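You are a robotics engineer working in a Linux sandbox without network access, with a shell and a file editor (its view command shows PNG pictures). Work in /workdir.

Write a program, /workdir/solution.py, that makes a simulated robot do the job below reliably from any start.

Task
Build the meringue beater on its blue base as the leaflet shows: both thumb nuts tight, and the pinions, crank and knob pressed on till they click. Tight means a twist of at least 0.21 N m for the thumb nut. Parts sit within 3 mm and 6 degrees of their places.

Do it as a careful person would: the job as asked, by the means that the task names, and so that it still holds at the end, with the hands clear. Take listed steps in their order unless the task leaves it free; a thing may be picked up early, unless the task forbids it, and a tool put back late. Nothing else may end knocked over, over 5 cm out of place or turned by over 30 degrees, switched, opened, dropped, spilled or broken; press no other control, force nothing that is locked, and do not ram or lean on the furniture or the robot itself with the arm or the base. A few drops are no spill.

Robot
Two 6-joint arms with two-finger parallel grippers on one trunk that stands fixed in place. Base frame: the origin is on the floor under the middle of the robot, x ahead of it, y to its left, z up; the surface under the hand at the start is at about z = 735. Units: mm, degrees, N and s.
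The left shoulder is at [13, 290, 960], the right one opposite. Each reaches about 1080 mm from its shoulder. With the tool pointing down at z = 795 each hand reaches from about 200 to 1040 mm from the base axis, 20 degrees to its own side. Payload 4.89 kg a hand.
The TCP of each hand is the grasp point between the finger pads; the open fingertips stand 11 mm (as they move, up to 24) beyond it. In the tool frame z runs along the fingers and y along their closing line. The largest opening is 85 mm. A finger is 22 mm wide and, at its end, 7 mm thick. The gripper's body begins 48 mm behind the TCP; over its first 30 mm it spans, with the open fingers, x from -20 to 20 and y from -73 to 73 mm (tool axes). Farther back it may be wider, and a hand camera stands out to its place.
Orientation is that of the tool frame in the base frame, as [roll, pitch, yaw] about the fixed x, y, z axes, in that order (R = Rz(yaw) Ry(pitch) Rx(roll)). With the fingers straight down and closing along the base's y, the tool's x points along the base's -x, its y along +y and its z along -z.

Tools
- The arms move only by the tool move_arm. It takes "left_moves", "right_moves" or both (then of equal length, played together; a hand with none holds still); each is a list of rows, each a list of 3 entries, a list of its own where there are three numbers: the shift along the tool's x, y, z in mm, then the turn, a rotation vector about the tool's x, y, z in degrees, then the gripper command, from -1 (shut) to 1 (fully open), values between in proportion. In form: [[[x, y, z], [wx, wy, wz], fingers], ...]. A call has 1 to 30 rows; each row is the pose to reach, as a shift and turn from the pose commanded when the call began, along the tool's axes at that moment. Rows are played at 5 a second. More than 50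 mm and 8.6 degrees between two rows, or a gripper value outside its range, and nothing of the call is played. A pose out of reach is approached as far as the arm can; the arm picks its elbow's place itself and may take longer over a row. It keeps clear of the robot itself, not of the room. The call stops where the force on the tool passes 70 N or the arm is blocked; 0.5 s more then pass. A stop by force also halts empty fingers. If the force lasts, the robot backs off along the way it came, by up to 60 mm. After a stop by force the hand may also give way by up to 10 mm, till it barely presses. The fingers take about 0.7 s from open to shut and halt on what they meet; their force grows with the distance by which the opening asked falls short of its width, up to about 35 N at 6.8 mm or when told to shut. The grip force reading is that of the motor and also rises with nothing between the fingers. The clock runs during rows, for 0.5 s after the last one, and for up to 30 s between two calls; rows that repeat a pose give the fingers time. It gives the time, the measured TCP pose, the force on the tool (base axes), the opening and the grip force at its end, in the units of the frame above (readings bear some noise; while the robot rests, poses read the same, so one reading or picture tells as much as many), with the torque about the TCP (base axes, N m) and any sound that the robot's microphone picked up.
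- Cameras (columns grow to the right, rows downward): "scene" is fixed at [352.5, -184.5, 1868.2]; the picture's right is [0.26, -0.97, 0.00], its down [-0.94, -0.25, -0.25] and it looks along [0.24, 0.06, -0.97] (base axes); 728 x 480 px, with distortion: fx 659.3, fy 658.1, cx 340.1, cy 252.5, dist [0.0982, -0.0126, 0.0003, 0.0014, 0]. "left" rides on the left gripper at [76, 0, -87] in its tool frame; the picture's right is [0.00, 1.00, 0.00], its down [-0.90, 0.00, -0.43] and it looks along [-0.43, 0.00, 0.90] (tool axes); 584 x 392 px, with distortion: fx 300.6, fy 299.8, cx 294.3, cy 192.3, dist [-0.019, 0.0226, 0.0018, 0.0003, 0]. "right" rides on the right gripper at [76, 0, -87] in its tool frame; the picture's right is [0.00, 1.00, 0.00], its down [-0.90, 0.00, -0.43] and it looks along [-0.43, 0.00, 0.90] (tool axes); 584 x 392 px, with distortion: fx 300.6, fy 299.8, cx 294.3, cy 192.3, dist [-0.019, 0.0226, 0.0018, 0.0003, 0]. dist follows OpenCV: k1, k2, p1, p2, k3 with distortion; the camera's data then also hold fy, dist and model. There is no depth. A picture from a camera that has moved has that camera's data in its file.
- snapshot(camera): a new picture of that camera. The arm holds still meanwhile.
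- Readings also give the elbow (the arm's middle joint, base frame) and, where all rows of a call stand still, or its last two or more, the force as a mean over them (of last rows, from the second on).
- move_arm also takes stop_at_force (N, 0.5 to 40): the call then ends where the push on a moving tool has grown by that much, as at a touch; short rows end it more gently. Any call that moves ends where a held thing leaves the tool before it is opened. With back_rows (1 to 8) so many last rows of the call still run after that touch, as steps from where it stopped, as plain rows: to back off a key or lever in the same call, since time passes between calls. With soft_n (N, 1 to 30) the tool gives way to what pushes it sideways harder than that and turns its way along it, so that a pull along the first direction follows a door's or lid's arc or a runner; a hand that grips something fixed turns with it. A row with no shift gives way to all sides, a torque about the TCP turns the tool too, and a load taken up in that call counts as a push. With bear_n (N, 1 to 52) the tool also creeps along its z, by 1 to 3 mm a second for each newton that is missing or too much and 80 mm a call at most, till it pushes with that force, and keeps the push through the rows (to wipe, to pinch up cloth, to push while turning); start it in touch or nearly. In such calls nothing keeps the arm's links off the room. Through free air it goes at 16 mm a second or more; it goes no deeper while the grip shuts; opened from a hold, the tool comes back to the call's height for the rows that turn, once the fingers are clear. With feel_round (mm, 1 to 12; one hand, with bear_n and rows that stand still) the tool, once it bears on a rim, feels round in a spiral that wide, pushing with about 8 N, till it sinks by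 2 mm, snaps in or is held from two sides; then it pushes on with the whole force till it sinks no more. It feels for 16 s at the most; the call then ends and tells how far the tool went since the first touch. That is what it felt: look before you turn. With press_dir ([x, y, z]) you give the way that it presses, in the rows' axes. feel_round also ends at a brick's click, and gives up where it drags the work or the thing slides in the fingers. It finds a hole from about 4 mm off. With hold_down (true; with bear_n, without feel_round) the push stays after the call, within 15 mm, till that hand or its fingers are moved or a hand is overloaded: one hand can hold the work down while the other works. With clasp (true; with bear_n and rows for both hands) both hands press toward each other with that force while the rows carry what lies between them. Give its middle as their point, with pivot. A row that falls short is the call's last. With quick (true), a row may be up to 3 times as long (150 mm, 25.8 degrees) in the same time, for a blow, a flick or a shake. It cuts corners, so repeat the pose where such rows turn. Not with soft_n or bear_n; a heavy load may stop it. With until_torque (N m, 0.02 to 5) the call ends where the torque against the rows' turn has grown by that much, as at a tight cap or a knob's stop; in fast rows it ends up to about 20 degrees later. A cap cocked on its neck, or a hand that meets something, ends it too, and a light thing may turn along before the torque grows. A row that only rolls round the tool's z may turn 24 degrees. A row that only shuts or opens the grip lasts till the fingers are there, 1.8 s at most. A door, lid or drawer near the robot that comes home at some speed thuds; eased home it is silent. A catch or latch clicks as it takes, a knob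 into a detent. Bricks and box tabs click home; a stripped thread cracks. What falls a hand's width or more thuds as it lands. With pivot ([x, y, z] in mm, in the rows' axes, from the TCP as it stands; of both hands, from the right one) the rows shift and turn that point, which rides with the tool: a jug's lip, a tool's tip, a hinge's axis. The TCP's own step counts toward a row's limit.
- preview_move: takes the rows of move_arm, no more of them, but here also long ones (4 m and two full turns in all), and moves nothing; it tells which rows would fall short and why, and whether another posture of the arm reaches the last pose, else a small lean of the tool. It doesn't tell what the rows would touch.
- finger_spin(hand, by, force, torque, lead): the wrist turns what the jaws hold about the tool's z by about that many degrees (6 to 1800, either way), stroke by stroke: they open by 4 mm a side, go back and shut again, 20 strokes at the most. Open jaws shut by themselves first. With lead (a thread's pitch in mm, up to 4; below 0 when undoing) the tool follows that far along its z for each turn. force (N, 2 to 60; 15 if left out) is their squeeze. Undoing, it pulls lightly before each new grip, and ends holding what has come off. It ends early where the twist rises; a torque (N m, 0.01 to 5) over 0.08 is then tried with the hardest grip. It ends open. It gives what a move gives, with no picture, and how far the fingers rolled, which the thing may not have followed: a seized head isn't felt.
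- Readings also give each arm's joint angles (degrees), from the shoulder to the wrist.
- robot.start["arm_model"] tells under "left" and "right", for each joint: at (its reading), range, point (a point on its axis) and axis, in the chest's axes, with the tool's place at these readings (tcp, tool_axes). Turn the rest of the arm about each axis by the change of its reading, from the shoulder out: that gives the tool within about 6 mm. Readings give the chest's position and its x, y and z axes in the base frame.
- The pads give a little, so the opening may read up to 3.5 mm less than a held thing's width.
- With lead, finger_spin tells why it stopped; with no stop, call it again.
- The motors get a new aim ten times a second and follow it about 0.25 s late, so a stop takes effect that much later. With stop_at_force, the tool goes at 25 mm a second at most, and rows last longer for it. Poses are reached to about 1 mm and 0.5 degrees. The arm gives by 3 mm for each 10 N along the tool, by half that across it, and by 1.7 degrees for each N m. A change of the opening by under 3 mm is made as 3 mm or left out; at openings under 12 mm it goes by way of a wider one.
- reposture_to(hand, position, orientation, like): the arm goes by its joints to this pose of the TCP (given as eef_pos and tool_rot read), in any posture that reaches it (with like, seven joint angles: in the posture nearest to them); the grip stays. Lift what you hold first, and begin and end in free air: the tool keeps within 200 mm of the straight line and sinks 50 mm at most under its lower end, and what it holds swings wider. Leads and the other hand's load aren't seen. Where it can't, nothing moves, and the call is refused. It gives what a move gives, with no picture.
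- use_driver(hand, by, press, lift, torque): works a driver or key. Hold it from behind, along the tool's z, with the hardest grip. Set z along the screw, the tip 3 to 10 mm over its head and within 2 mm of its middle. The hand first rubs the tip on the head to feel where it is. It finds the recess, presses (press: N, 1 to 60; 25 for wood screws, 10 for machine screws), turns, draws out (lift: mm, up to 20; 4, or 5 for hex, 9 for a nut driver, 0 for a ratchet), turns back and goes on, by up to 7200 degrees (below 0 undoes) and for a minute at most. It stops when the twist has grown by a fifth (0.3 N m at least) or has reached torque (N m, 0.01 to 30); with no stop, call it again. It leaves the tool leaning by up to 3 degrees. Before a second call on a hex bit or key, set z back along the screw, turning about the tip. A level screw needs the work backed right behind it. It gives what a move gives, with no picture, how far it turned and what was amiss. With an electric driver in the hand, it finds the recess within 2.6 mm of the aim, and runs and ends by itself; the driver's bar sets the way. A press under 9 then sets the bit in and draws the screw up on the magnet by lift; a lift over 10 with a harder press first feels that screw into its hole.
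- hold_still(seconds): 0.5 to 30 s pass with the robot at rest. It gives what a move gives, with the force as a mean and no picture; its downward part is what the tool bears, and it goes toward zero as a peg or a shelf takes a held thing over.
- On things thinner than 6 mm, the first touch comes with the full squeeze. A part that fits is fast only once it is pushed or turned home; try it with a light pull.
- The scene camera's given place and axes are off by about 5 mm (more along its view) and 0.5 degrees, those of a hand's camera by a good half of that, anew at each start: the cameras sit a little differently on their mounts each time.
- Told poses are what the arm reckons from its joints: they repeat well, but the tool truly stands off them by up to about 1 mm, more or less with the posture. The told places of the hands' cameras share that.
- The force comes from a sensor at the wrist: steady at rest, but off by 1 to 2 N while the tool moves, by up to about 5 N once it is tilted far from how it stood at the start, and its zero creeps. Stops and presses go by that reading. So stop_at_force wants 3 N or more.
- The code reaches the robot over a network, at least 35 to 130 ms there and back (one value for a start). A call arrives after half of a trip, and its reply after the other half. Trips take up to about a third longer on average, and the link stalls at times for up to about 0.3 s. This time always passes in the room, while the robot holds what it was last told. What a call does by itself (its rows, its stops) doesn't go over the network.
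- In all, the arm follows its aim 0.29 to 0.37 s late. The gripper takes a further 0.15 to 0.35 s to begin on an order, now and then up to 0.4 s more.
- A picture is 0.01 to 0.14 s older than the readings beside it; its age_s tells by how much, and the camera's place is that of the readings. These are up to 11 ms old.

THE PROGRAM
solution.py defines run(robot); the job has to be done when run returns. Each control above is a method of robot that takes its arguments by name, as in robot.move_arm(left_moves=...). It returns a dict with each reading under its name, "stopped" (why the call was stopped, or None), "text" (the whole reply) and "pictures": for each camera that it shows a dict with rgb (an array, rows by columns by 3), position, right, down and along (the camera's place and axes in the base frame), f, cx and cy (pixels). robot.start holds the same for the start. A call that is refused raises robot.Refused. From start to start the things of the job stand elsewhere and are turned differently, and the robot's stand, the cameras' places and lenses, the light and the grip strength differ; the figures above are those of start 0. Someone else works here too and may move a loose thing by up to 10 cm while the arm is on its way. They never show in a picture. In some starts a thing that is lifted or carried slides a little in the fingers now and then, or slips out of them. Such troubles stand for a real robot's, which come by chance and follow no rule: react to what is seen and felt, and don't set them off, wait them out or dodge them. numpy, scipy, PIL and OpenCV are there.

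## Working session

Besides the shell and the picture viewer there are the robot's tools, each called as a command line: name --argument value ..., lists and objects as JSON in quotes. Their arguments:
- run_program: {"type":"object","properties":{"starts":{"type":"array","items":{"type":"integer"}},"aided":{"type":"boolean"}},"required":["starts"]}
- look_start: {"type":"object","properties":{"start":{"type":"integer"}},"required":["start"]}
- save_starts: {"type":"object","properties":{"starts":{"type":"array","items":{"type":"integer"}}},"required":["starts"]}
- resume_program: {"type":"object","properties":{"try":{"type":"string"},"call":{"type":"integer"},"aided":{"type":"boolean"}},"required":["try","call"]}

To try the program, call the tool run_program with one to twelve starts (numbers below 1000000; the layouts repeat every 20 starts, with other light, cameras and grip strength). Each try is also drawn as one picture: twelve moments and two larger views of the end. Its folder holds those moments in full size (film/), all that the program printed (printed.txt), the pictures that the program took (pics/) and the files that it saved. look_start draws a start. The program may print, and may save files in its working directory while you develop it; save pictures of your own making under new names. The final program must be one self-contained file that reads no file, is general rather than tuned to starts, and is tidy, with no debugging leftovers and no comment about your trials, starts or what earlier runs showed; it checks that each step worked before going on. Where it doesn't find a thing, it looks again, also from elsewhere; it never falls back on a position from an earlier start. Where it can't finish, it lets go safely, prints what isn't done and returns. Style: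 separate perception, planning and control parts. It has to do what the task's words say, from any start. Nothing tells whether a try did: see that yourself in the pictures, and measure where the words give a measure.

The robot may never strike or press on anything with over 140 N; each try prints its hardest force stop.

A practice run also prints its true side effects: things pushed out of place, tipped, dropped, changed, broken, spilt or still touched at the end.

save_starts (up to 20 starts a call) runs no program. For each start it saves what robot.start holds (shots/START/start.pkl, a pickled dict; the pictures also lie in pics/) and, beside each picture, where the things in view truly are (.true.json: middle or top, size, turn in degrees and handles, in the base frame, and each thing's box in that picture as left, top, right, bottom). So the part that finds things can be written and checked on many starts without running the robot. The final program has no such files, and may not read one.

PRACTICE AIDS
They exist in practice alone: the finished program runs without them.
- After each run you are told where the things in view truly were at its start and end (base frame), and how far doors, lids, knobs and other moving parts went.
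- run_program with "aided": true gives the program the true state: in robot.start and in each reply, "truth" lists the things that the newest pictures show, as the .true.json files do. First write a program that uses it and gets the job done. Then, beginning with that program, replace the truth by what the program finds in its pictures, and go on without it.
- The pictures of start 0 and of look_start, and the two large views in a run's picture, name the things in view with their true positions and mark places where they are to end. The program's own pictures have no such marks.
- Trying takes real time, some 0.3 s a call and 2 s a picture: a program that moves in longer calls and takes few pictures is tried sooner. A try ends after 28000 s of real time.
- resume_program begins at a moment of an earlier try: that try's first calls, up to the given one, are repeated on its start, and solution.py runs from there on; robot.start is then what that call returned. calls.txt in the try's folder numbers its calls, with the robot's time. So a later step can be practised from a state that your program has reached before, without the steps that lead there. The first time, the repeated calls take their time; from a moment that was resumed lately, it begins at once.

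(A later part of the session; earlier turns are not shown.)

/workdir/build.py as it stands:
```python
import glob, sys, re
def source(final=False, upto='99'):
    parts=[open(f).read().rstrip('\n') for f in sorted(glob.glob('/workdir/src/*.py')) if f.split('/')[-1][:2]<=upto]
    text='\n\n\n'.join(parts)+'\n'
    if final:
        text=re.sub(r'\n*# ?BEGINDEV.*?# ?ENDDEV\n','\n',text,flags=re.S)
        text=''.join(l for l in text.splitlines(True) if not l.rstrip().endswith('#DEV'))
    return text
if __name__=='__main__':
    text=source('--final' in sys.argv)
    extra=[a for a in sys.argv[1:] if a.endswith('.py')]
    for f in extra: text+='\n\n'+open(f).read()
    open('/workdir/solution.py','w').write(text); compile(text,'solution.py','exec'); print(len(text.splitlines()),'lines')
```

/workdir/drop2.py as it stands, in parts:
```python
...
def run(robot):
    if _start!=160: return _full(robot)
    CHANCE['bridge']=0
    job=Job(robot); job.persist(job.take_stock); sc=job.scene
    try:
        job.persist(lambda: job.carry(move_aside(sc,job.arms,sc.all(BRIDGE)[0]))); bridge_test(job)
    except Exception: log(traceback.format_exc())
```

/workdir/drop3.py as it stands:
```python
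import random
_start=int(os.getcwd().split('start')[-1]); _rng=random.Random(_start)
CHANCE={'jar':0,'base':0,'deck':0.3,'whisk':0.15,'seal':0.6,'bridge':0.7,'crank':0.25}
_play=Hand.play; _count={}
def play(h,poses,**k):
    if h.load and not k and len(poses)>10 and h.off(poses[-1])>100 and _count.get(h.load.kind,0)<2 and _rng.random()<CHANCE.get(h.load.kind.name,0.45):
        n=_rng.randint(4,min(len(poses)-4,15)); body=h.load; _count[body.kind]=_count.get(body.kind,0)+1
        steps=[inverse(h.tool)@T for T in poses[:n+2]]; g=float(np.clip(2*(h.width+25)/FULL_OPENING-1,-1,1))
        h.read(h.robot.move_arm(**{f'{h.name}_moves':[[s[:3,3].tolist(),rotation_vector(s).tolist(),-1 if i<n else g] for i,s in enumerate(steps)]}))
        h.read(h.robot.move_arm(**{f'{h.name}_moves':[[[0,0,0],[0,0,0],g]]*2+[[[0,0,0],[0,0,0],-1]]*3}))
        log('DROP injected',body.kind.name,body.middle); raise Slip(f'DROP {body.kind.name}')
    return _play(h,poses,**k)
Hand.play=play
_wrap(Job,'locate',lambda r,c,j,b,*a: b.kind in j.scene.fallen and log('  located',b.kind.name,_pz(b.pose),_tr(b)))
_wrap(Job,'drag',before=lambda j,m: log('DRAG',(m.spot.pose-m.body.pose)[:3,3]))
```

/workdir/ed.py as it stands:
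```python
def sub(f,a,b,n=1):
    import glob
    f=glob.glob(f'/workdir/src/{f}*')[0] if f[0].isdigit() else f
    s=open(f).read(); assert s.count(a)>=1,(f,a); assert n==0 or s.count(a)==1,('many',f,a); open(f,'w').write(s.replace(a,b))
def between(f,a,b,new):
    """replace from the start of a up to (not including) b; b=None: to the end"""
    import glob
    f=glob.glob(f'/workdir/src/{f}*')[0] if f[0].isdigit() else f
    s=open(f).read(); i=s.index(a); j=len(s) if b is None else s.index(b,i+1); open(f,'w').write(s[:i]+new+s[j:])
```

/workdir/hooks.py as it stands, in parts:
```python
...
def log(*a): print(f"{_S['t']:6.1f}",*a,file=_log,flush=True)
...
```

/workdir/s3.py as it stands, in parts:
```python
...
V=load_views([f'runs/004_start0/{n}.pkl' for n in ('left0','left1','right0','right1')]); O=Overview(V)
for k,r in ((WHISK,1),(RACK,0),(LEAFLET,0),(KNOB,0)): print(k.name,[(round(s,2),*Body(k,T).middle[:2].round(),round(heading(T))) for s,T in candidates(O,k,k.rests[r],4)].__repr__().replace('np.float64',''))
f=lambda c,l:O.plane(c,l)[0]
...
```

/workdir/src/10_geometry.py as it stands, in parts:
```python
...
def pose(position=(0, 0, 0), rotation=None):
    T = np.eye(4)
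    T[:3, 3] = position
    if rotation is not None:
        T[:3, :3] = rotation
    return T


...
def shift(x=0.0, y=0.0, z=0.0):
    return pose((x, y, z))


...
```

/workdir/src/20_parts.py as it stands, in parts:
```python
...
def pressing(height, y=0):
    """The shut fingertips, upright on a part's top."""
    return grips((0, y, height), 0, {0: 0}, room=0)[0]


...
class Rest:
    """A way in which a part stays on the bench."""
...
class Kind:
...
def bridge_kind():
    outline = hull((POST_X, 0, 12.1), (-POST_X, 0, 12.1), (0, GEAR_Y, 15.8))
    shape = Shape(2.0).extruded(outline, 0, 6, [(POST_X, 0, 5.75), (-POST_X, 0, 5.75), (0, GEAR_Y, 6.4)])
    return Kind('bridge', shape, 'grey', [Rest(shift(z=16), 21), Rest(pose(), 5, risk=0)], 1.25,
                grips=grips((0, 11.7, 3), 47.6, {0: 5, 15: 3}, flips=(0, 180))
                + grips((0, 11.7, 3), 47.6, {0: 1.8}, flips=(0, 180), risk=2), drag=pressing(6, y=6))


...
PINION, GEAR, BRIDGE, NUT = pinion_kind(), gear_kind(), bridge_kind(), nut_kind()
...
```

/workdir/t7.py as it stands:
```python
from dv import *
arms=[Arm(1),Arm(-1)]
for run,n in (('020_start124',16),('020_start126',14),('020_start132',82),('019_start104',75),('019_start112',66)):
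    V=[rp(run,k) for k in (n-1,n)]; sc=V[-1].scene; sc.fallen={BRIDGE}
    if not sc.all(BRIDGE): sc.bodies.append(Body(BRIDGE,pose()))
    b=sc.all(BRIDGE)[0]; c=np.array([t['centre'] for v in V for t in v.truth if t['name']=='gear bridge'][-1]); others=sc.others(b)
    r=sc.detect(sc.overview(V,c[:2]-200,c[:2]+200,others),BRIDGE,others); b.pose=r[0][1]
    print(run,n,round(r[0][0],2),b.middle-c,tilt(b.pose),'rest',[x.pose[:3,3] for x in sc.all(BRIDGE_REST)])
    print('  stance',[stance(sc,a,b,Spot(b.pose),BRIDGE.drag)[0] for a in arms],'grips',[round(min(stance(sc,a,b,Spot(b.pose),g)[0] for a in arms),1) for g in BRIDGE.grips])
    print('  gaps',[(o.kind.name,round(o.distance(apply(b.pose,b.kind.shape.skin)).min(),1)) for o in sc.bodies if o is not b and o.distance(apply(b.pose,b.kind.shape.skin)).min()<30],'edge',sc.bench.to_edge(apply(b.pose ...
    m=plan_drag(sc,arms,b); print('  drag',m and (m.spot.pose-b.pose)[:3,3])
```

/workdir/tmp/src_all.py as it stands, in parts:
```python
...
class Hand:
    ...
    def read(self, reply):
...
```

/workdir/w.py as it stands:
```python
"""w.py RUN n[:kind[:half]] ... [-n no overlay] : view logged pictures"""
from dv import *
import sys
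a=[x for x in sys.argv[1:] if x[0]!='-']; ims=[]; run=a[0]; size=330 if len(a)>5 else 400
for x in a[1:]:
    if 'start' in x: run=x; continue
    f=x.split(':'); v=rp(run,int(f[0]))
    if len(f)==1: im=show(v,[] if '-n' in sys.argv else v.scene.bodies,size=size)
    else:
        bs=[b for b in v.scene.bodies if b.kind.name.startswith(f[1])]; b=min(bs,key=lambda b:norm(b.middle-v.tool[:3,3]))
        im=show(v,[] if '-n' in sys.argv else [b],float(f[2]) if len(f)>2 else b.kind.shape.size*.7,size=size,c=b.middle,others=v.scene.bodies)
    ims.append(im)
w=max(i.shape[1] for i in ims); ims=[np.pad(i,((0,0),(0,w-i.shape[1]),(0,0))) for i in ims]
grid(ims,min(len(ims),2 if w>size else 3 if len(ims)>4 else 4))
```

```bash
cd /workdir && grep -E "DROP|TROUBLE|Error" runs/022_start160/log.txt | cut -c1-200; grep -E "DROP|detect seal|located" runs/022_start163/log.txt | head -12| cut -c1-150; python3 - <<'EOF'
import re,subprocess
n=[int(m[1]) for m in re.finditer(r'p(\d+) detect seal',open('runs/022_start163/log.txt').read().split('DROP injected')[2])][0]
subprocess.run(f'python3 w.py 022_start163 {n-1} {n} -n',shell=True)
EOF
```

```text
 153.0 DROP drag (40, 0, 0) [39.   0.5  0.1] -0.03355085980211925
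 182.3 DROP drag (-40, 0, 0) [-39.2   0.4  -0. ] 0.01956088203615991
 213.7 DROP end grip (45, 5.2, 3) 38.1 [ 0.2  0.2 -1.4] [-0.04, 0.13, 0.0] [([379.0, -51.0, 778.0], 0)] p21
 218.6 DROP end grip again [([379.0, -52.0, 778.0], 0)]
 254.8 DROP end grip (65, 2.4, 3) 32.5 [-0.5  0.  -1.5] [-0.02, 0.11, 0.0] [([379.0, -51.0, 777.0], 0)] p26
 259.7 DROP end grip again [([379.0, -51.0, 777.0], 1)]
 297.1 DROP end grip (88, 0, 3) 25.7 [ 0.3  0.6 -2.1] [-0.01, 0.14, -0.01] [([381.0, -46.0, 778.0], 0)] p31
 302.0 DROP end grip again [([382.0, -46.0, 777.0], 1)]
  19.5    p5 detect seal 1.72/0.87@692,144t0
 109.3    p13 detect seal 1.88/0.90@693,143t0
 129.2 DROP injected seal [692.3 142.7 958.4]
 129.2 TROUBLE DROP seal
 140.2    p16 detect seal 1.85/0.89@626,108t0
 148.3    p18 detect seal 1.88/0.89@626,108t0
 156.8    p20 detect seal 1.89/0.91@626,108t0
 156.8   located seal [625.6 108.1   0.1] h-3.8 t0.1 | true z 741 tilt 0
 171.2    p22 detect seal 1.89/0.90@626,109t0
 171.2   located seal [625.5 108.6  -0.2] h-0.3 t0.0 | true z 741 tilt 0
 191.4 DROP injected seal [657.6  24.4 976.1]
 191.4 TROUBLE DROP seal
```

View /workdir/tmp/a.png

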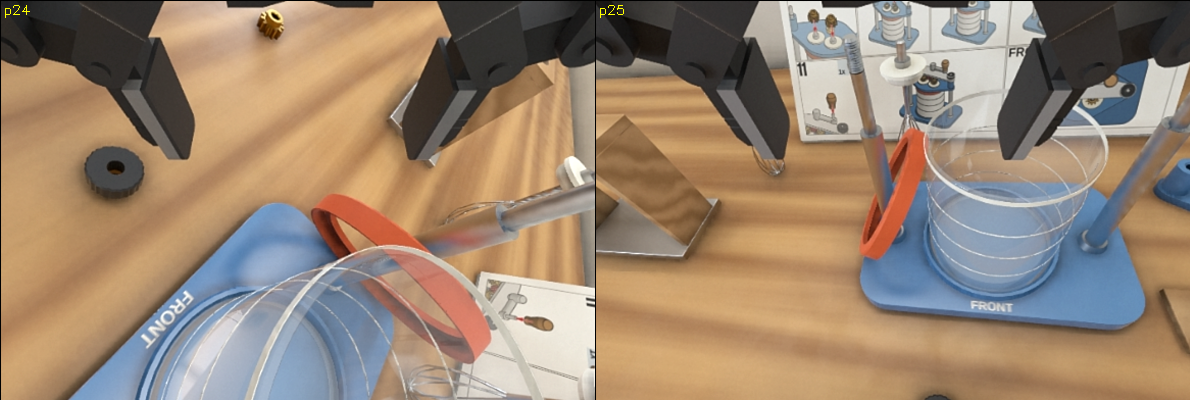

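```bash
cd /workdir; python3 - <<'EOF'
from ed import *
sub('20',"""    return Kind('bridge', shape, 'grey', [Rest(shift(z=16), 21), Rest(pose(), 5, risk=0)], 1.25,
                grips=grips((0, 11.7, 3), 47.6, {0: 5, 15: 3}, flips=(0, 180))
                + grips((0, 11.7, 3), 47.6, {0: 1.8}, flips=(0, 180), risk=2), drag=pressing(6, y=6))""","""    by_arm = [grip for side in (1, -1) for x, y, width, skew in ((45, 5.2, 38, 8), (88, 0, 25.4, 0))
              for grip in grips((side * x, y, 3), width, {0: 1.8}, 90 - side * skew, 12, (0, 180), risk=x / 10)]
    return Kind('bridge', shape, 'grey', [Rest(shift(z=16), 21), Rest(pose(), 5, risk=0)], 1.25,
                grips=grips((0, 11.7, 3), 47.6, {0: 5, 15: 3}, flips=(0, 180))
                + grips((0, 11.7, 3), 47.6, {0: 1.8}, flips=(0, 180), risk=2), turning=by_arm, drag=pressing(6, y=6))""")
sub('t7.py',"for g in BRIDGE.grips])","for g in BRIDGE.turning])")
sub('drop3.py',"'seal':0.6","'seal':0.35")
sub('drop3.py',"min(len(poses)-4,15)","min(len(poses)-4,13)")
EOF
python3 t7.py | grep stance | sed 's/np.float64//g'; grep -h "left the tool" runs/0*/log.txt | cut -c1-50; python3 build.py hooks.py drop3.py
```

```text
  stance [(2.3325944765090965), (1.8595292379785218)] grips [inf, inf, inf, inf, inf, inf, inf, inf]
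  stance [inf, (1.2641491944625405)] grips [inf, inf, (2.5), (2.5), inf, inf, inf, (8.9)]
  stance [(2.3001175736428108), (1.717751001444101)] grips [(4.0), (3.6), inf, inf, (6.5), (6.2), (4.1), (3.8)]
  stance [(8.22059036393366), (8.006801735329606)] grips [inf, inf, inf, inf, inf, inf, inf, inf]
  stance [(9.388934616276565), (7.924567327078868)] grips [(1.1), (1.1), (0.6), (0.6), inf, inf, inf, inf]
  94.5    STOP stopped in row 5 (right hand): the 
 162.9    STOP stopped in row 4 (right hand): the 
 194.8    STOP stopped in row 5 (right hand): the 
 262.6    STOP stopped in row 4 (right hand): the 
 443.0    STOP stopped in row 5 (right hand): the 
1205.3    STOP stopped in row 3 (left hand): the h
 820.0    STOP stopped in row 6 (right hand): the 
 545.7    STOP stopped in row 7 (left hand): the h
1535.7    STOP stopped in row 9 (right hand): the 
1640.2    STOP stopped in row 7 (right hand): the 
1081.3    STOP stopped in row 7 (right hand): the 
1145.0    STOP stopped in row 4 (right hand): the 
 613.1    STOP stopped in row 7 (right hand): the 
 528.7    STOP stopped in row 10 (right hand): the
 303.4    STOP stopped in row 5 (right hand): the 
 519.3    STOP stopped in row 6 (right hand): the 
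 104.1    STOP stopped in row 7 (right hand): the 
  87.7    STOP stopped in row 14 (right hand): the
2470 lines
```

run_program --starts '[180,183,175,176,177,178,179,171]' --aided true

```text
start 180: the program ran to its end; ended at 532 s after 244 calls; force stops 0; side effects: none; picture: runs/023_start180/film.png
truly, at the start (base frame, mm): beater base middle [681.0, -56.0, 829.0], turned -89.0 degrees; beater jar middle [477.0, 150.0, 791.0], turned 88.0 degrees; jar seal middle [720.0, 150.0, 741.0], turned -96.0 degrees; gear deck middle [731.0, -307.0, 752.0], turned -93.0 degrees; beater whisk middle [577.0, 204.0, 752.0], turned -123.0 degrees; beater whisk middle [784.0, 182.0, 805.0], turned -165.0 degrees; red drive gear middle [525.0, -447.0, 763.0], turned 151.0 degrees; gear bridge middle [615.0, -305.0, 754.0], turned -90.0 degrees; brass pinion middle [578.0, 68.0, 743.0], turned 165.0 degrees; brass pinion middle [565.0, -131.0, 743.0], turned 48.0 degrees; thumb nut middle [572.0, 159.0, 743.0], turned -10.0 degrees; thumb nut middle [521.0, -8.0, 743.0], turned 145.0 degrees; beater crank middle [410.0, -201.0, 744.0], turned 50.0 degrees; wooden crank knob middle [816.0, 394.0, 746.0], turned -92.0 degrees; gear block middle [537.0, -225.0, 744.0], turned -90.0 degrees; bridge rest middle [609.0, -305.0, 743.0], turned -90.0 degrees
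truly, at the end (base frame, mm): beater base middle [681.0, -56.0, 829.0], turned -89.0 degrees; beater jar middle [681.0, -57.0, 806.0], turned 62.0 degrees; jar seal middle [689.0, 22.0, 801.0], turned -91.0 degrees; gear deck middle [731.0, -307.0, 752.0], turned -93.0 degrees; beater whisk middle [577.0, 203.0, 753.0], turned -123.0 degrees; beater whisk middle [387.0, -41.0, 753.0], turned -3.0 degrees; red drive gear middle [525.0, -447.0, 763.0], turned 151.0 degrees; gear bridge middle [615.0, -305.0, 754.0], turned -90.0 degrees; brass pinion middle [578.0, 68.0, 743.0], turned 165.0 degrees; brass pinion middle [565.0, -131.0, 743.0], turned 48.0 degrees; thumb nut middle [572.0, 159.0, 743.0], turned -10.0 degrees; thumb nut middle [521.0, -8.0, 743.0], turned 145.0 degrees; beater crank middle [410.0, -201.0, 744.0], turned 50.0 degrees; wooden crank knob middle [816.0, 394.0, 746.0], turned -92.0 degrees
Trouble: the seal slipped out of the fingers.
Trouble: DROP seal.
Trouble: the seal is not where it was.
Trouble: the seal cannot be found or taken.
Trouble: the seal cannot be found or taken.
Trouble: the seal cannot be found or taken.
Trouble: the seal cannot be found or taken.
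Trouble: the seal cannot be found or taken.
Trouble: the seal cannot be found or taken.
Trouble: the seal cannot be found or taken.
Gave up: the seal cannot be found or taken.
Not done: seal, deck, left whisk, right whisk, left pinion, right pinion, drive gear, bridge, left thumb nut, right thumb nut, crank, knob.
sim 532s cpu 133s pics 76

start 183: the program ran to its end; ended at 1672 s after 580 calls; force stops 0; side effects: none; picture: runs/023_start183/film.png
truly, at the start (base frame, mm): beater base middle [679.0, -57.0, 829.0], turned -90.0 degrees; beater jar middle [547.0, 397.0, 791.0], turned 25.0 degrees; jar seal middle [693.0, 143.0, 741.0], turned -105.0 degrees; gear deck middle [739.0, -307.0, 752.0], turned -95.0 degrees; beater whisk middle [771.0, 184.0, 805.0], turned -127.0 degrees; beater whisk middle [785.0, 18.0, 805.0], turned 3.0 degrees; red drive gear middle [451.0, -176.0, 763.0], turned 151.0 degrees; gear bridge middle [631.0, -290.0, 754.0], turned -90.0 degrees; brass pinion middle [451.0, -100.0, 743.0], turned 104.0 degrees; brass pinion middle [498.0, 190.0, 743.0], turned -110.0 degrees; thumb nut middle [555.0, -359.0, 743.0], turned 159.0 degrees; thumb nut middle [543.0, -20.0, 743.0], turned 30.0 degrees; beater crank middle [453.0, -278.0, 744.0], turned 41.0 degrees; wooden crank knob middle [328.0, 49.0, 746.0], turned 116.0 degrees; whisk rack middle [685.0, 305.0, 800.0], turned -90.0 degrees; bridge rest middle [625.0, -290.0, 743.0], turned -90.0 degrees
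truly, at the end (base frame, mm): beater base middle [679.0, -57.0, 829.0], turned -90.0 degrees; beater jar middle [680.0, -57.0, 806.0], turned -36.0 degrees; jar seal middle [680.0, -57.0, 861.0], turned -135.0 degrees; gear deck middle [680.0, -57.0, 884.0], turned -90.0 degrees; beater whisk middle [669.0, -36.0, 829.0], turned -136.0 degrees; beater whisk middle [668.0, -78.0, 829.0], turned -9.0 degrees; red drive gear middle [620.0, -107.0, 778.0], turned -178.0 degrees; gear bridge middle [631.0, -290.0, 754.0], turned -90.0 degrees; brass pinion middle [668.0, -36.0, 891.0], turned 10.0 degrees; brass pinion middle [667.0, -78.0, 891.0], turned -153.0 degrees; thumb nut middle [555.0, -359.0, 743.0], turned 159.0 degrees; thumb nut middle [543.0, -20.0, 743.0], turned 30.0 degrees; beater crank middle [453.0, -278.0, 744.0], turned 41.0 degrees; wooden crank knob middle [328.0, 49.0, 746.0], turned 116.0 degrees
Trouble: DROP deck.
Trouble: DROP whisk.
Trouble: DROP whisk.
Trouble: DROP pinion.
Trouble: DROP gear.
Trouble: the gear is not where it was.
Trouble: the gear cannot be found or taken.
Trouble: the gear is not where it was.
Trouble: the gear cannot be found or taken.
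Trouble: the gear cannot be found or taken.
Trouble: the gear cannot be found or taken.
Trouble: the gear cannot be found or taken.
Trouble: the gear cannot be found or taken.
Trouble: the gear is not where it was.
Gave up: the gear is not where it was.
Not done: drive gear, bridge, left thumb nut, right thumb nut, crank, knob.
sim 1672s cpu 690s pics 163

start 175: the program ran to its end; ended at 1153 s after 516 calls; force stops 0; side effects: none; picture: runs/023_start175/film.png
truly, at the start (base frame, mm): beater base middle [769.0, -30.0, 829.0], turned -94.0 degrees; beater jar middle [649.0, 157.0, 791.0], turned 174.0 degrees; jar seal middle [783.0, 155.0, 741.0], turned -92.0 degrees; gear deck middle [839.0, -299.0, 752.0], turned -90.0 degrees; beater whisk middle [766.0, 136.0, 805.0], turned -105.0 degrees; beater whisk middle [644.0, 351.0, 805.0], turned -155.0 degrees; red drive gear middle [650.0, -96.0, 763.0], turned -8.0 degrees; gear bridge middle [734.0, -278.0, 754.0], turned -90.0 degrees; brass pinion middle [709.0, 268.0, 743.0], turned 145.0 degrees; brass pinion middle [437.0, 118.0, 743.0], turned -90.0 degrees; thumb nut middle [662.0, -283.0, 743.0], turned -26.0 degrees; thumb nut middle [515.0, 157.0, 743.0], turned 127.0 degrees; beater crank middle [604.0, -384.0, 744.0], turned -129.0 degrees; wooden crank knob middle [660.0, -29.0, 746.0], turned 96.0 degrees; whisk rack middle [785.0, 305.0, 800.0], turned -90.0 degrees; bridge rest middle [728.0, -278.0, 743.0], turned -90.0 degrees
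truly, at the end (base frame, mm): beater base middle [769.0, -30.0, 829.0], turned -94.0 degrees; beater jar middle [769.0, -30.0, 806.0], turned 153.0 degrees; gear deck middle [769.0, -30.0, 884.0], turned -94.0 degrees; beater whisk middle [758.0, -9.0, 829.0], turned -122.0 degrees; beater whisk middle [792.0, -66.0, 881.0], turned -126.0 degrees; red drive gear middle [650.0, -96.0, 763.0], turned -8.0 degrees; gear bridge middle [734.0, -278.0, 754.0], turned -90.0 degrees; brass pinion middle [709.0, 268.0, 743.0], turned 145.0 degrees; brass pinion middle [437.0, 118.0, 743.0], turned -90.0 degrees; thumb nut middle [662.0, -283.0, 743.0], turned -26.0 degrees; thumb nut middle [515.0, 157.0, 743.0], turned 127.0 degrees; beater crank middle [604.0, -384.0, 744.0], turned -129.0 degrees; wooden crank knob middle [687.0, -88.0, 751.0], turned -4.0 degrees
Trouble: DROP knob.
Trouble: the knob is not where it was.
Trouble: DROP deck.
Trouble: DROP whisk.
Trouble: the whisk is not where it was.
Trouble: the whisk cannot be found or taken.
Trouble: the whisk cannot be found or taken.
Trouble: the whisk cannot be found or taken.
Trouble: the whisk cannot be found or taken.
Trouble: the whisk cannot be found or taken.
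Trouble: the whisk cannot be found or taken.
Trouble: the whisk cannot be found or taken.
Trouble: the whisk cannot be found or taken.
Trouble: the whisk cannot be found or taken.
Trouble: the whisk cannot be found or taken.
Gave up: the whisk cannot be found or taken.
Not done: right whisk, left pinion, right pinion, drive gear, bridge, left thumb nut, right thumb nut, crank, knob.
sim 1153s cpu 289s pics 143

start 176: the program ran to its end; ended at 2459 s after 659 calls; force stops 0; side effects: none; picture: runs/023_start176/film.png
truly, at the start (base frame, mm): beater base middle [775.0, -82.0, 829.0], turned -90.0 degrees; beater jar middle [462.0, -72.0, 791.0], turned 98.0 degrees; jar seal middle [744.0, 105.0, 741.0], turned 101.0 degrees; gear deck middle [847.0, -302.0, 752.0], turned -87.0 degrees; beater whisk middle [755.0, 370.0, 805.0], turned 116.0 degrees; beater whisk middle [803.0, 72.0, 805.0], turned 129.0 degrees; red drive gear middle [628.0, -182.0, 763.0], turned 23.0 degrees; gear bridge middle [727.0, -366.0, 754.0], turned -84.0 degrees; brass pinion middle [606.0, 1.0, 743.0], turned -4.0 degrees; brass pinion middle [566.0, -64.0, 743.0], turned 117.0 degrees; thumb nut middle [596.0, -385.0, 743.0], turned 66.0 degrees; thumb nut middle [885.0, -31.0, 743.0], turned -139.0 degrees; beater crank middle [492.0, -310.0, 744.0], turned 94.0 degrees; wooden crank knob middle [599.0, 172.0, 746.0], turned 35.0 degrees; whisk rack middle [785.0, 255.0, 800.0], turned -90.0 degrees; bridge rest middle [722.0, -367.0, 743.0], turned -84.0 degrees
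truly, at the end (base frame, mm): beater base middle [775.0, -82.0, 829.0], turned -90.0 degrees; beater jar middle [775.0, -83.0, 806.0], turned 99.0 degrees; jar seal middle [776.0, -83.0, 860.0], turned 94.0 degrees; gear deck middle [775.0, -82.0, 884.0], turned -90.0 degrees; beater whisk middle [763.0, -61.0, 829.0], turned 12.0 degrees; beater whisk middle [763.0, -103.0, 829.0], turned 91.0 degrees; red drive gear middle [602.0, -227.0, 754.0], turned 129.0 degrees; gear bridge middle [727.0, -366.0, 754.0], turned -84.0 degrees; brass pinion middle [763.0, -103.0, 891.0], turned 70.0 degrees; brass pinion middle [763.0, -61.0, 891.0], turned 0.0 degrees; thumb nut middle [596.0, -385.0, 743.0], turned 66.0 degrees; thumb nut middle [885.0, -31.0, 743.0], turned -139.0 degrees; beater crank middle [492.0, -310.0, 744.0], turned 94.0 degrees; wooden crank knob middle [599.0, 172.0, 746.0], turned 35.0 degrees
Trouble: DROP seal.
Trouble: DROP pinion.
Trouble: DROP pinion.
Trouble: DROP gear.
Trouble: DROP gear.
Trouble: the gear cannot be found or taken.
Trouble: the gear cannot be found or taken.
Trouble: the gear cannot be found or taken.
Trouble: the gear cannot be found or taken.
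Trouble: the gear cannot be found or taken.
Trouble: the gear cannot be found or taken.
Trouble: the gear cannot be found or taken.
Trouble: the gear cannot be found or taken.
Gave up: the gear cannot be found or taken.
Not done: drive gear, bridge, left thumb nut, right thumb nut, crank, knob.
sim 2459s cpu 1043s pics 203

start 177: the program ran to its end; ended at 272 s after 111 calls; force stops 0; side effects: none; picture: runs/023_start177/film.png
truly, at the start (base frame, mm): beater base middle [755.0, -39.0, 829.0], turned -88.0 degrees; beater jar middle [464.0, 4.0, 791.0], turned 93.0 degrees; jar seal middle [799.0, 146.0, 741.0], turned -86.0 degrees; gear deck middle [791.0, -262.0, 752.0], turned -87.0 degrees; beater whisk middle [537.0, 238.0, 805.0], turned -7.0 degrees; beater whisk middle [803.0, 167.0, 805.0], turned -180.0 degrees; red drive gear middle [465.0, -282.0, 763.0], turned 78.0 degrees; gear bridge middle [672.0, -309.0, 754.0], turned -83.0 degrees; brass pinion middle [599.0, 17.0, 743.0], turned 94.0 degrees; brass pinion middle [456.0, 113.0, 743.0], turned 134.0 degrees; thumb nut middle [630.0, 74.0, 743.0], turned -6.0 degrees; thumb nut middle [550.0, -134.0, 743.0], turned -26.0 degrees; beater crank middle [677.0, -495.0, 744.0], turned -63.0 degrees; wooden crank knob middle [630.0, 316.0, 746.0], turned 131.0 degrees; gear block middle [587.0, -225.0, 744.0], turned -90.0 degrees; bridge rest middle [667.0, -310.0, 743.0], turned -83.0 degrees
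truly, at the end (base frame, mm): beater base middle [755.0, -39.0, 829.0], turned -88.0 degrees; beater jar middle [334.0, -406.0, 785.0], turned -128.0 degrees; jar seal middle [799.0, 146.0, 741.0], turned -86.0 degrees; gear deck middle [791.0, -262.0, 752.0], turned -87.0 degrees; beater whisk middle [537.0, 238.0, 805.0], turned -7.0 degrees; beater whisk middle [803.0, 167.0, 805.0], turned -180.0 degrees; red drive gear middle [469.0, -216.0, 760.0], turned 4.0 degrees; gear bridge middle [672.0, -309.0, 754.0], turned -83.0 degrees; brass pinion middle [599.0, 17.0, 743.0], turned 94.0 degrees; brass pinion middle [456.0, 113.0, 743.0], turned 134.0 degrees; thumb nut middle [630.0, 74.0, 743.0], turned -6.0 degrees; thumb nut middle [550.0, -134.0, 743.0], turned -26.0 degrees; beater crank middle [677.0, -495.0, 744.0], turned -63.0 degrees; wooden crank knob middle [630.0, 316.0, 746.0], turned 131.0 degrees
Trouble: the jar does not go in.
Trouble: something lies where the part was to be set down.
Trouble: something lies where the part was to be set down.
Trouble: something lies where the part was to be set down.
Trouble: something lies where the part was to be set down.
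Trouble: something lies where the part was to be set down.
Trouble: something lies where the part was to be set down.
Trouble: something lies where the part was to be set down.
Trouble: something lies where the part was to be set down.
Trouble: something lies where the part was to be set down.
Gave up: something lies where the part was to be set down.
Trouble: the jar slipped out of the fingers.
Trouble: the jar is not where it was.
Not done: jar, seal, deck, left whisk, right whisk, left pinion, right pinion, drive gear, bridge, left thumb nut, right thumb nut, crank, knob.
sim 272s cpu 41s pics 26

start 178: the program ran to its end; ended at 1265 s after 501 calls; force stops 0; side effects: beater gear on the floor; picture: runs/023_start178/film.png
truly, at the start (base frame, mm): beater base middle [850.0, -40.0, 829.0], turned -100.0 degrees; beater jar middle [710.0, 199.0, 791.0], turned 101.0 degrees; jar seal middle [846.0, 160.0, 741.0], turned -87.0 degrees; gear deck middle [880.0, -294.0, 752.0], turned -91.0 degrees; beater whisk middle [604.0, 161.0, 805.0], turned 77.0 degrees; beater whisk middle [691.0, 325.0, 805.0], turned -45.0 degrees; red drive gear middle [584.0, -9.0, 763.0], turned -175.0 degrees; gear bridge middle [781.0, -290.0, 754.0], turned -90.0 degrees; brass pinion middle [691.0, -113.0, 743.0], turned -98.0 degrees; brass pinion middle [586.0, -325.0, 743.0], turned -105.0 degrees; thumb nut middle [576.0, -180.0, 743.0], turned -67.0 degrees; thumb nut middle [570.0, -265.0, 743.0], turned 178.0 degrees; beater crank middle [798.0, -490.0, 744.0], turned -28.0 degrees; wooden crank knob middle [656.0, 54.0, 746.0], turned 5.0 degrees; gear block middle [687.0, -225.0, 744.0], turned -90.0 degrees; bridge rest middle [775.0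, -290.0, 743.0], turned -90.0 degrees
truly, at the end (base frame, mm): beater base middle [829.0, -43.0, 829.0], turned -101.0 degrees; beater jar middle [830.0, -44.0, 806.0], turned -24.0 degrees; jar seal middle [830.0, -44.0, 861.0], turned -167.0 degrees; gear deck middle [829.0, -43.0, 884.0], turned -101.0 degrees; beater whisk middle [821.0, -21.0, 829.0], turned 4.0 degrees; beater whisk middle [814.0, -62.0, 829.0], turned -105.0 degrees; gear bridge middle [781.0, -290.0, 754.0], turned -90.0 degrees; brass pinion middle [813.0, -61.0, 891.0], turned -58.0 degrees; brass pinion middle [820.0, -21.0, 891.0], turned -28.0 degrees; thumb nut middle [576.0, -180.0, 743.0], turned -67.0 degrees; thumb nut middle [570.0, -265.0, 743.0], turned 178.0 degrees; beater crank middle [798.0, -490.0, 744.0], turned -28.0 degrees; wooden crank knob middle [581.0, 225.0, 746.0], turned -38.0 degrees
Trouble: the whisk slipped out of the fingers.
Trouble: the whisk is not where it was.
Trouble: the fingers met something on their way in.
Trouble: the fingers met something on their way in.
Trouble: DROP gear.
Trouble: the gear is not where it was.
Trouble: the gear cannot be found or taken.
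Trouble: the gear cannot be found or taken.
Trouble: the gear cannot be found or taken.
Trouble: the gear cannot be found or taken.
Trouble: the gear cannot be found or taken.
Trouble: the gear cannot be found or taken.
Trouble: the gear cannot be found or taken.
Trouble: the gear cannot be found or taken.
Gave up: the gear cannot be found or taken.
Not done: drive gear, bridge, left thumb nut, right thumb nut, crank, knob.
sim 1265s cpu 392s pics 144

start 179: the program ran to its end; ended at 456 s after 210 calls; force stops 0; side effects: none; picture: runs/023_start179/film.png
truly, at the start (base frame, mm): beater base middle [690.0, -52.0, 829.0], turned -94.0 degrees; beater jar middle [451.0, 226.0, 791.0], turned -159.0 degrees; jar seal middle [699.0, 144.0, 741.0], turned -104.0 degrees; gear deck middle [779.0, -391.0, 752.0], turned -110.0 degrees; beater whisk middle [590.0, 197.0, 805.0], turned -174.0 degrees; beater whisk middle [461.0, 69.0, 805.0], turned -159.0 degrees; red drive gear middle [443.0, -375.0, 763.0], turned -177.0 degrees; gear bridge middle [627.0, -308.0, 754.0], turned -79.0 degrees; brass pinion middle [565.0, 93.0, 743.0], turned -110.0 degrees; brass pinion middle [539.0, -114.0, 743.0], turned -161.0 degrees; thumb nut middle [391.0, -107.0, 743.0], turned 100.0 degrees; thumb nut middle [486.0, -64.0, 743.0], turned -169.0 degrees; beater crank middle [443.0, -265.0, 744.0], turned -46.0 degrees; wooden crank knob middle [544.0, 26.0, 746.0], turned 104.0 degrees; bridge rest middle [622.0, -309.0, 743.0], turned -79.0 degrees; gear block middle [537.0, -225.0, 744.0], turned -90.0 degrees
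truly, at the end (base frame, mm): beater base middle [690.0, -52.0, 829.0], turned -94.0 degrees; beater jar middle [691.0, -53.0, 806.0], turned 166.0 degrees; jar seal middle [705.0, 38.0, 777.0], turned -63.0 degrees; gear deck middle [779.0, -391.0, 752.0], turned -110.0 degrees; beater whisk middle [590.0, 197.0, 805.0], turned -174.0 degrees; beater whisk middle [461.0, 69.0, 805.0], turned -159.0 degrees; red drive gear middle [443.0, -375.0, 763.0], turned -177.0 degrees; gear bridge middle [627.0, -308.0, 754.0], turned -79.0 degrees; brass pinion middle [565.0, 93.0, 743.0], turned -110.0 degrees; brass pinion middle [539.0, -114.0, 743.0], turned -161.0 degrees; thumb nut middle [391.0, -107.0, 743.0], turned 100.0 degrees; thumb nut middle [486.0, -64.0, 743.0], turned -169.0 degrees; beater crank middle [443.0, -265.0, 744.0], turned -46.0 degrees; wooden crank knob middle [544.0, 26.0, 746.0], turned 104.0 degrees
Trouble: DROP seal.
Trouble: DROP seal.
Trouble: the seal is not where it was.
Trouble: the seal cannot be found or taken.
Trouble: the seal cannot be found or taken.
Trouble: the seal cannot be found or taken.
Trouble: the seal cannot be found or taken.
Trouble: the seal cannot be found or taken.
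Trouble: the seal cannot be found or taken.
Trouble: the seal cannot be found or taken.
Gave up: the seal cannot be found or taken.
Not done: seal, deck, left whisk, right whisk, left pinion, right pinion, drive gear, bridge, left thumb nut, right thumb nut, crank, knob.
sim 456s cpu 109s pics 70

start 171: the program ran to its end; ended at 1704 s after 573 calls; force stops 0; side effects: none; picture: runs/023_start171/film.png
truly, at the start (base frame, mm): beater base middle [878.0, -100.0, 829.0], turned -87.0 degrees; beater jar middle [635.0, -132.0, 791.0], turned -174.0 degrees; jar seal middle [942.0, 100.0, 741.0], turned -171.0 degrees; gear deck middle [942.0, -329.0, 752.0], turned -97.0 degrees; beater whisk middle [787.0, 216.0, 753.0], turned 112.0 degrees; beater whisk middle [798.0, 286.0, 805.0], turned -138.0 degrees; red drive gear middle [637.0, -1.0, 763.0], turned -57.0 degrees; gear bridge middle [831.0, -340.0, 754.0], turned -90.0 degrees; brass pinion middle [639.0, 148.0, 743.0], turned 159.0 degrees; brass pinion middle [992.0, -145.0, 743.0], turned -116.0 degrees; thumb nut middle [763.0, 92.0, 743.0], turned -98.0 degrees; thumb nut middle [690.0, 87.0, 743.0], turned 24.0 degrees; beater crank middle [724.0, -364.0, 744.0], turned -45.0 degrees; wooden crank knob middle [843.0, 61.0, 746.0], turned -91.0 degrees; gear block middle [737.0, -275.0, 744.0], turned -90.0 degrees; bridge rest middle [825.0, -340.0, 743.0], turned -90.0 degrees
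truly, at the end (base frame, mm): beater base middle [851.0, -112.0, 829.0], turned -89.0 degrees; beater jar middle [852.0, -112.0, 806.0], turned -162.0 degrees; jar seal middle [853.0, -112.0, 861.0], turned 140.0 degrees; gear deck middle [852.0, -112.0, 884.0], turned -89.0 degrees; beater whisk middle [843.0, 27.0, 752.0], turned 65.0 degrees; beater whisk middle [839.0, -91.0, 829.0], turned 47.0 degrees; red drive gear middle [637.0, -1.0, 763.0], turned -57.0 degrees; gear bridge middle [831.0, -340.0, 754.0], turned -90.0 degrees; brass pinion middle [639.0, 148.0, 743.0], turned 159.0 degrees; brass pinion middle [992.0, -145.0, 743.0], turned -116.0 degrees; thumb nut middle [760.0, 92.0, 743.0], turned -105.0 degrees; thumb nut middle [690.0, 87.0, 743.0], turned 24.0 degrees; beater crank middle [724.0, -364.0, 744.0], turned -45.0 degrees; wooden crank knob middle [873.0, 43.0, 746.0], turned 101.0 degrees
Trouble: DROP whisk.
Trouble: the whisk slipped out of the fingers.
Trouble: the whisk cannot be taken that way.
Trouble: the whisk cannot be found or taken.
Trouble: the whisk cannot be found or taken.
Trouble: the whisk cannot be found or taken.
Trouble: the whisk cannot be taken that way.
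Trouble: the whisk cannot be found or taken.
Trouble: the whisk cannot be taken that way.
Trouble: the whisk cannot be found or taken.
Trouble: the whisk cannot be found or taken.
Trouble: the whisk is not where it was.
Trouble: the whisk is not where it was.
Gave up: the whisk is not where it was.
Not done: right whisk, left pinion, right pinion, drive gear, bridge, left thumb nut, right thumb nut, crank, knob.
sim 1704s cpu 517s pics 184
```

```bash
cd /workdir; grep -v detect runs/023_start177/log.txt | head -42 | cut -c1-170; diff tmp/40_lowway.py src/40_planning.py
```

```text
   8.8 mount left [ 74.4  -1.1 -84.6] 1.0
  13.1    OFF [-1.6 -3.1  1.2] [ 311.6  453.1 1078.8] 15 time: 13.1|left_eef_pos: [311.6, 453.1, 1078.8]|left_tool_rot: [180.0, 0.1, 179.5]|left_ft_force: [-0.3, -0.4, -0
  21.7 mount right [ 73.    0.8 -86.1] 0.97
  21.7 front -0.49
  21.7 CARRY jar R lean 0 cost 2 from [463.4   5.9] to seat
  66.3    p8 refit [-0.4 -0.1  0.4] [ 0.1 -0.3  0.5] [464.4   5.    0.4] h-0.3 t0.1
  73.5   took jar lean 0 r [416.9  16.9 846.2] w4.1 F[-0.7 -0.2  0.9] load [464.2   4.9   0.9] h0.3 t0.3
  79.3    p9 seat True [ 0.5 -0.2  0. ] base [755.9 -38.2  -0.1] h-87.9 t0.0 
  88.3    touch short 7.8 r [709.8 -27.1 880.1] w4.1 F[ 0.2  0.  -1.6] load [757.5 -37.7  35. ] h2.1 t0.5
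  88.3    p10 in hand [ 0.8 -0.  -4.2] [ 0. -0. -0.] sup 0.27
  88.3    p10 seat True [0.1 0.3 0.9] base [756.1 -37.9   0.8] h-87.9 t0.0 
  89.6    touch short 14.2 r [709.9 -26.8 880.1] w4.1 F[-0.4  0.4 -1.1] load [757.4 -38.4  39.3] h2.2 t0.4
  90.8    touch short 27.0 r [709.9 -27.  880. ] w4.1 F[-0.1  0.5 -1.6] load [757.5 -38.3  39.2] h2.2 t0.5
  92.8    bear 10 {} r [709.9 -26.9 879.9] w4.1 F[-1.7 -0.3  6.3] load [757.5 -38.3  39.1] h2.1 t0.5 
 109.7    bear 10 {'feel_round': 3} r [708.4 -30.2 879.9] w4.1 F[-6.3 -4.3  7.8] load [757.6 -34.8  39.3] h5.9 t2.4 chest axes: [[1.0, 0.0, 0.0003], [0.0, 1.0, 0.0001], [
 111.3    touch short 11.5 r [708.6 -30.4 879.9] w4.1 F[-2.8 -1.5  1. ] load [757.8 -34.9  39.3] h5.8 t2.5
 112.5    touch short 11.4 r [708.6 -29.1 880. ] w4.1 F[-0.7 -0.6 -1.9] load [757.1 -35.5  39.2] h4.8 t1.8
 112.5    p11 seat True [-0.4 -0.2  0. ] base [755.7 -38.1   0.8] h-87.9 t0.0 
 113.8    touch short 14.7 r [708.8 -28.8 880.5] w4.1 F[-0.8  0.6 -1.8] load [756.9 -36.4  39.6] h4.4 t1.3
 115.0    touch short 27.5 r [709.  -28.  880.4] w4.1 F[-0.1  0.5 -1.8] load [757.  -36.4  39.5] h3.7 t1.2
 117.0    bear 10 {} r [709.  -28.5 880.1] w4.1 F[-1.9 -0.4  6.9] load [756.9 -37.3  39.2] h3.2 t1.2 
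 133.9    bear 10 {'feel_round': 3} r [709.6 -30.2 879.6] w4.1 F[-8.5 -1.3  6.1] load [756.1 -42.9  38.4] h7.4 t2.9 chest axes: [[1.0, 0.0, 0.0003], [0.0, 1.0, 0.0], [-0.
 135.5    touch short 10.2 r [709.2 -30.4 879.2] w4.1 F[-3.5  0.   1. ] load [756.1 -42.9  38.2] h7.4 t2.8
 136.6    touch short 11.0 r [709.2 -30.1 879.3] w4.1 F[ 0.  -0.1 -2. ] load [756.2 -42.7  38.3] h6.6 t2.5
 136.6    p12 seat True [ 0.3  0.  -0.1] base [756.  -38.    0.7] h-87.9 t0.0 
 137.9    touch short 14.0 r [708.9 -29.8 879.4] w4.1 F[-0.1  0.3 -2. ] load [756.  -42.7  38.5] h5.9 t2.3
 139.2    touch short 26.8 r [709.1 -29.5 879.5] w4.1 F[-0.3  0.  -2.2] load [756.3 -42.7  38.7] h5.5 t2.3
 141.1    bear 10 {} r [709.3 -29.1 879.1] w4.1 F[-1.3  0.7  7. ] load [756.4 -42.6  38.3] h5.0 t2.2 
 158.4    bear 10 {'feel_round': 3} r [708.3 -33.7 879.1] w4.1 F[-0.6 -0.3  6.4] load [756.9 -39.2  38.3] h9.3 t0.5 chest axes: [[1.0, 0.0, 0.0002], [0.0, 1.0, 0.0], [-0.
 160.1    touch short 10.6 r [708.5 -33.4 879.1] w4.1 F[-1.2  1.4 -2.2] load [757.3 -38.7  38.3] h9.3 t0.6
 160.1 TROUBLE the jar does not go in
 160.1 recover
 169.9    touch short 14.6 r [ 497.3 -377.3  863.8] w4.1 F[-0.3  0.3 -1.8] load [ 520.7 -420.2   23. ] h-45.2 t0.4
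 171.1    touch short 25.7 r [ 497.  -377.1  863.9] w4.1 F[-0.6  0.4 -2.1] load [ 520.3 -419.9   23. ] h-45.2 t0.3
 171.1 TROUBLE something lies where the part was to be set down
 171.1 recover
 177.7    touch short 14.8 r [ 521.7 -371.6  864. ] w4.1 F[-0.3 -1.5 -1.8] load [ 520.1 -419.9   22.9] h-75.3 t0.2
 178.9    touch short 25.9 r [ 521.5 -371.5  864.1] w4.1 F[-0.6 -0.8 -2. ] load [ 519.9 -419.8   23. ] h-75.3 t0.2
 178.9 TROUBLE something lies where the part was to be set down
 178.9 recover
 186.2    touch short 16.5 r [ 479.  -394.5  865.7] w4.1 F[-0.1  0.3 -2. ] load [ 521.3 -419.    24.9] h-14.5 t0.5
 187.3    touch short 27.5 r [ 478.8 -394.4  865.7] w4.1 F[-0.2 -0.2 -2. ] load [ 520.8 -419.    24.8] h-14.6 t0.4
7,9c7
< TRAVEL_HEIGHT = 235.0       # an empty hand's long ways pass this far above the bench
< CARRY_HEIGHT = 45.0         # and a load's this far, just clear of the small parts
< RAISE = np.array([0, 0, 1, 0, 0, 0])        # the arm's coordinate that only lifts the tool
---
> TRAVEL_HEIGHT = 235.0       # long ways pass this far above the bench
160,185d157
< def stride(gap):
<     """How far the tool goes in a row at a gap to the nearest thing."""
<     return np.clip(6 + 0.9 * gap, 6, ROW_SHIFT)
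< 
< 
< def low_way(ends, underside, clearance):
<     """Postures from one to another that keep as low as the things in between allow.
< 
<     underside and clearance give for postures the height above the bench and the gap to things."""
<     q = np.linspace(*ends, int(np.abs((ends[1] - ends[0]) / (1.6, 18, np.inf, 5, 5, 10)).max()) + 2)
<     levels, heights = np.arange(CARRY_HEIGHT, 340, 20), underside(q)
<     grid = q[:, None] + (levels - heights[:, None])[..., None] * RAISE
<     free = clearance(grid.reshape(-1, 6)).reshape(grid.shape[:2])
<     costs = levels * (ROW_SHIFT / stride(free)) ** 2 * np.where(free > 3, 1, 100)
<     first, last = (np.abs(levels - height).argmin() for height in heights[[0, -1]])
<     to_go = np.full(costs.shape, np.inf)
<     to_go[-1, last] = 0
<     for _ in range(2 * sum(costs.shape)):
<         to_go = np.minimum(to_go, minimum_filter(to_go, 3, mode='nearest') + costs)
<     nodes = [np.array([0, first])]
<     while to_go[tuple(nodes[-1])] > 0:
<         around = np.clip(nodes[-1] + list(product((0, 1, -1), repeat=2)), 0, np.array(costs.shape) - 1)
<         nodes.append(around[to_go[tuple(around.T)].argmin()])
<     return [ends[0], *grid[tuple(np.transpose(nodes))], ends[1]]
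< 
< 
187,188c159,161
<     """Rows that lead from one tool pose to another, slowly where they pass close to something.
<     An empty hand goes over everything; a load is kept low, where a fall does least harm."""
---
>     """Rows that lead from one tool pose to another, slowly where they pass close to something."""
>     ends = np.array([start, goal])
>     q_ends = arm.coordinates(ends)
190,207c163,168
< 
<     def underside(q):
<         return (spread(arm.tools(q), balls)[..., 2] - balls[:, 3]).min(1) - BENCH_Z
< 
<     def clearance(q):
<         tools = arm.tools(arm.drawn_in(q))
<         free = np.minimum(*gaps(scene, arm, tools, opening, [load], leeway=5))
<         return np.minimum(free, load_gaps(scene, tools, load, held)) if load else free
< 
<     ends = arm.coordinates(np.array([start, goal]))
<     lowest, long_way = underside(ends), norm((goal - start)[:2, 3]) > 160
<     tops = (TRAVEL_HEIGHT, 280, 330) + ((190, 140) if long_way else (0, lowest.max(), lowest.max() + 50, 190))
<     ways = [(100 * (long_way and top < TRAVEL_HEIGHT),
<              [ends[0], *(ends + np.outer(np.maximum(top - lowest, 0), RAISE)), ends[1]]) for top in tops]
<     if load and scene.unknown_height() == 0:
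<         ways.append((-50, low_way(ends, underside, clearance)))
<     options = []
<     for cost, corners in ways:
---
>     lowest = (spread(ends, balls)[..., 2] - balls[:, 3]).min(1) - BENCH_Z
>     long_way = norm((goal - start)[:2, 3]) > 160
>     best = None
>     for top in (TRAVEL_HEIGHT, 280, 330) + ((190, 140) if long_way else (0, lowest.max(), lowest.max() + 50, 190)):
>         high = q_ends + np.outer(np.maximum(top - lowest, 0), [0, 0, 1, 0, 0, 0])
>         corners = [q_ends[0], high[0], high[1], q_ends[1]]
210c171,174
<         tools, free = arm.tools(arm.drawn_in(q)), clearance(q)
---
>         tools = arm.tools(arm.drawn_in(q))
>         free = np.minimum(*gaps(scene, arm, tools, opening, [load], leeway=5))
>         if load:
>             free = np.minimum(free, load_gaps(scene, tools, load, held))
216c180,181
<         spans = np.maximum(norm(steps[:, :3, 3]) / stride(room[1:]),
---
>         stride = np.clip(6 + 0.9 * room[1:], 6, ROW_SHIFT)
>         spans = np.maximum(norm(steps[:, :3, 3]) / stride,
219,220c184,187
<         options.append((cost + clock[-1] + 2 * spans[free[1:] < 15].sum(), clock, tools))
<     if not options:
---
>         cost = clock[-1] + 2 * spans[free[1:] < 15].sum() + 100 * (long_way and top < TRAVEL_HEIGHT)
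>         if best is None or cost < best[0]:
>             best = cost, clock, tools
>     if best is None:
222c189
<     _, clock, tools = min(options, key=lambda option: option[0])
---
>     _, clock, tools = best
235c202
<     free = np.minimum(*gaps(scene, arm, tools, FULL_OPENING))
---
>     free = np.min([gaps(scene, arm, tools, opening) for opening in (0, FULL_OPENING / 2, FULL_OPENING)], axis=(0, 1))
```

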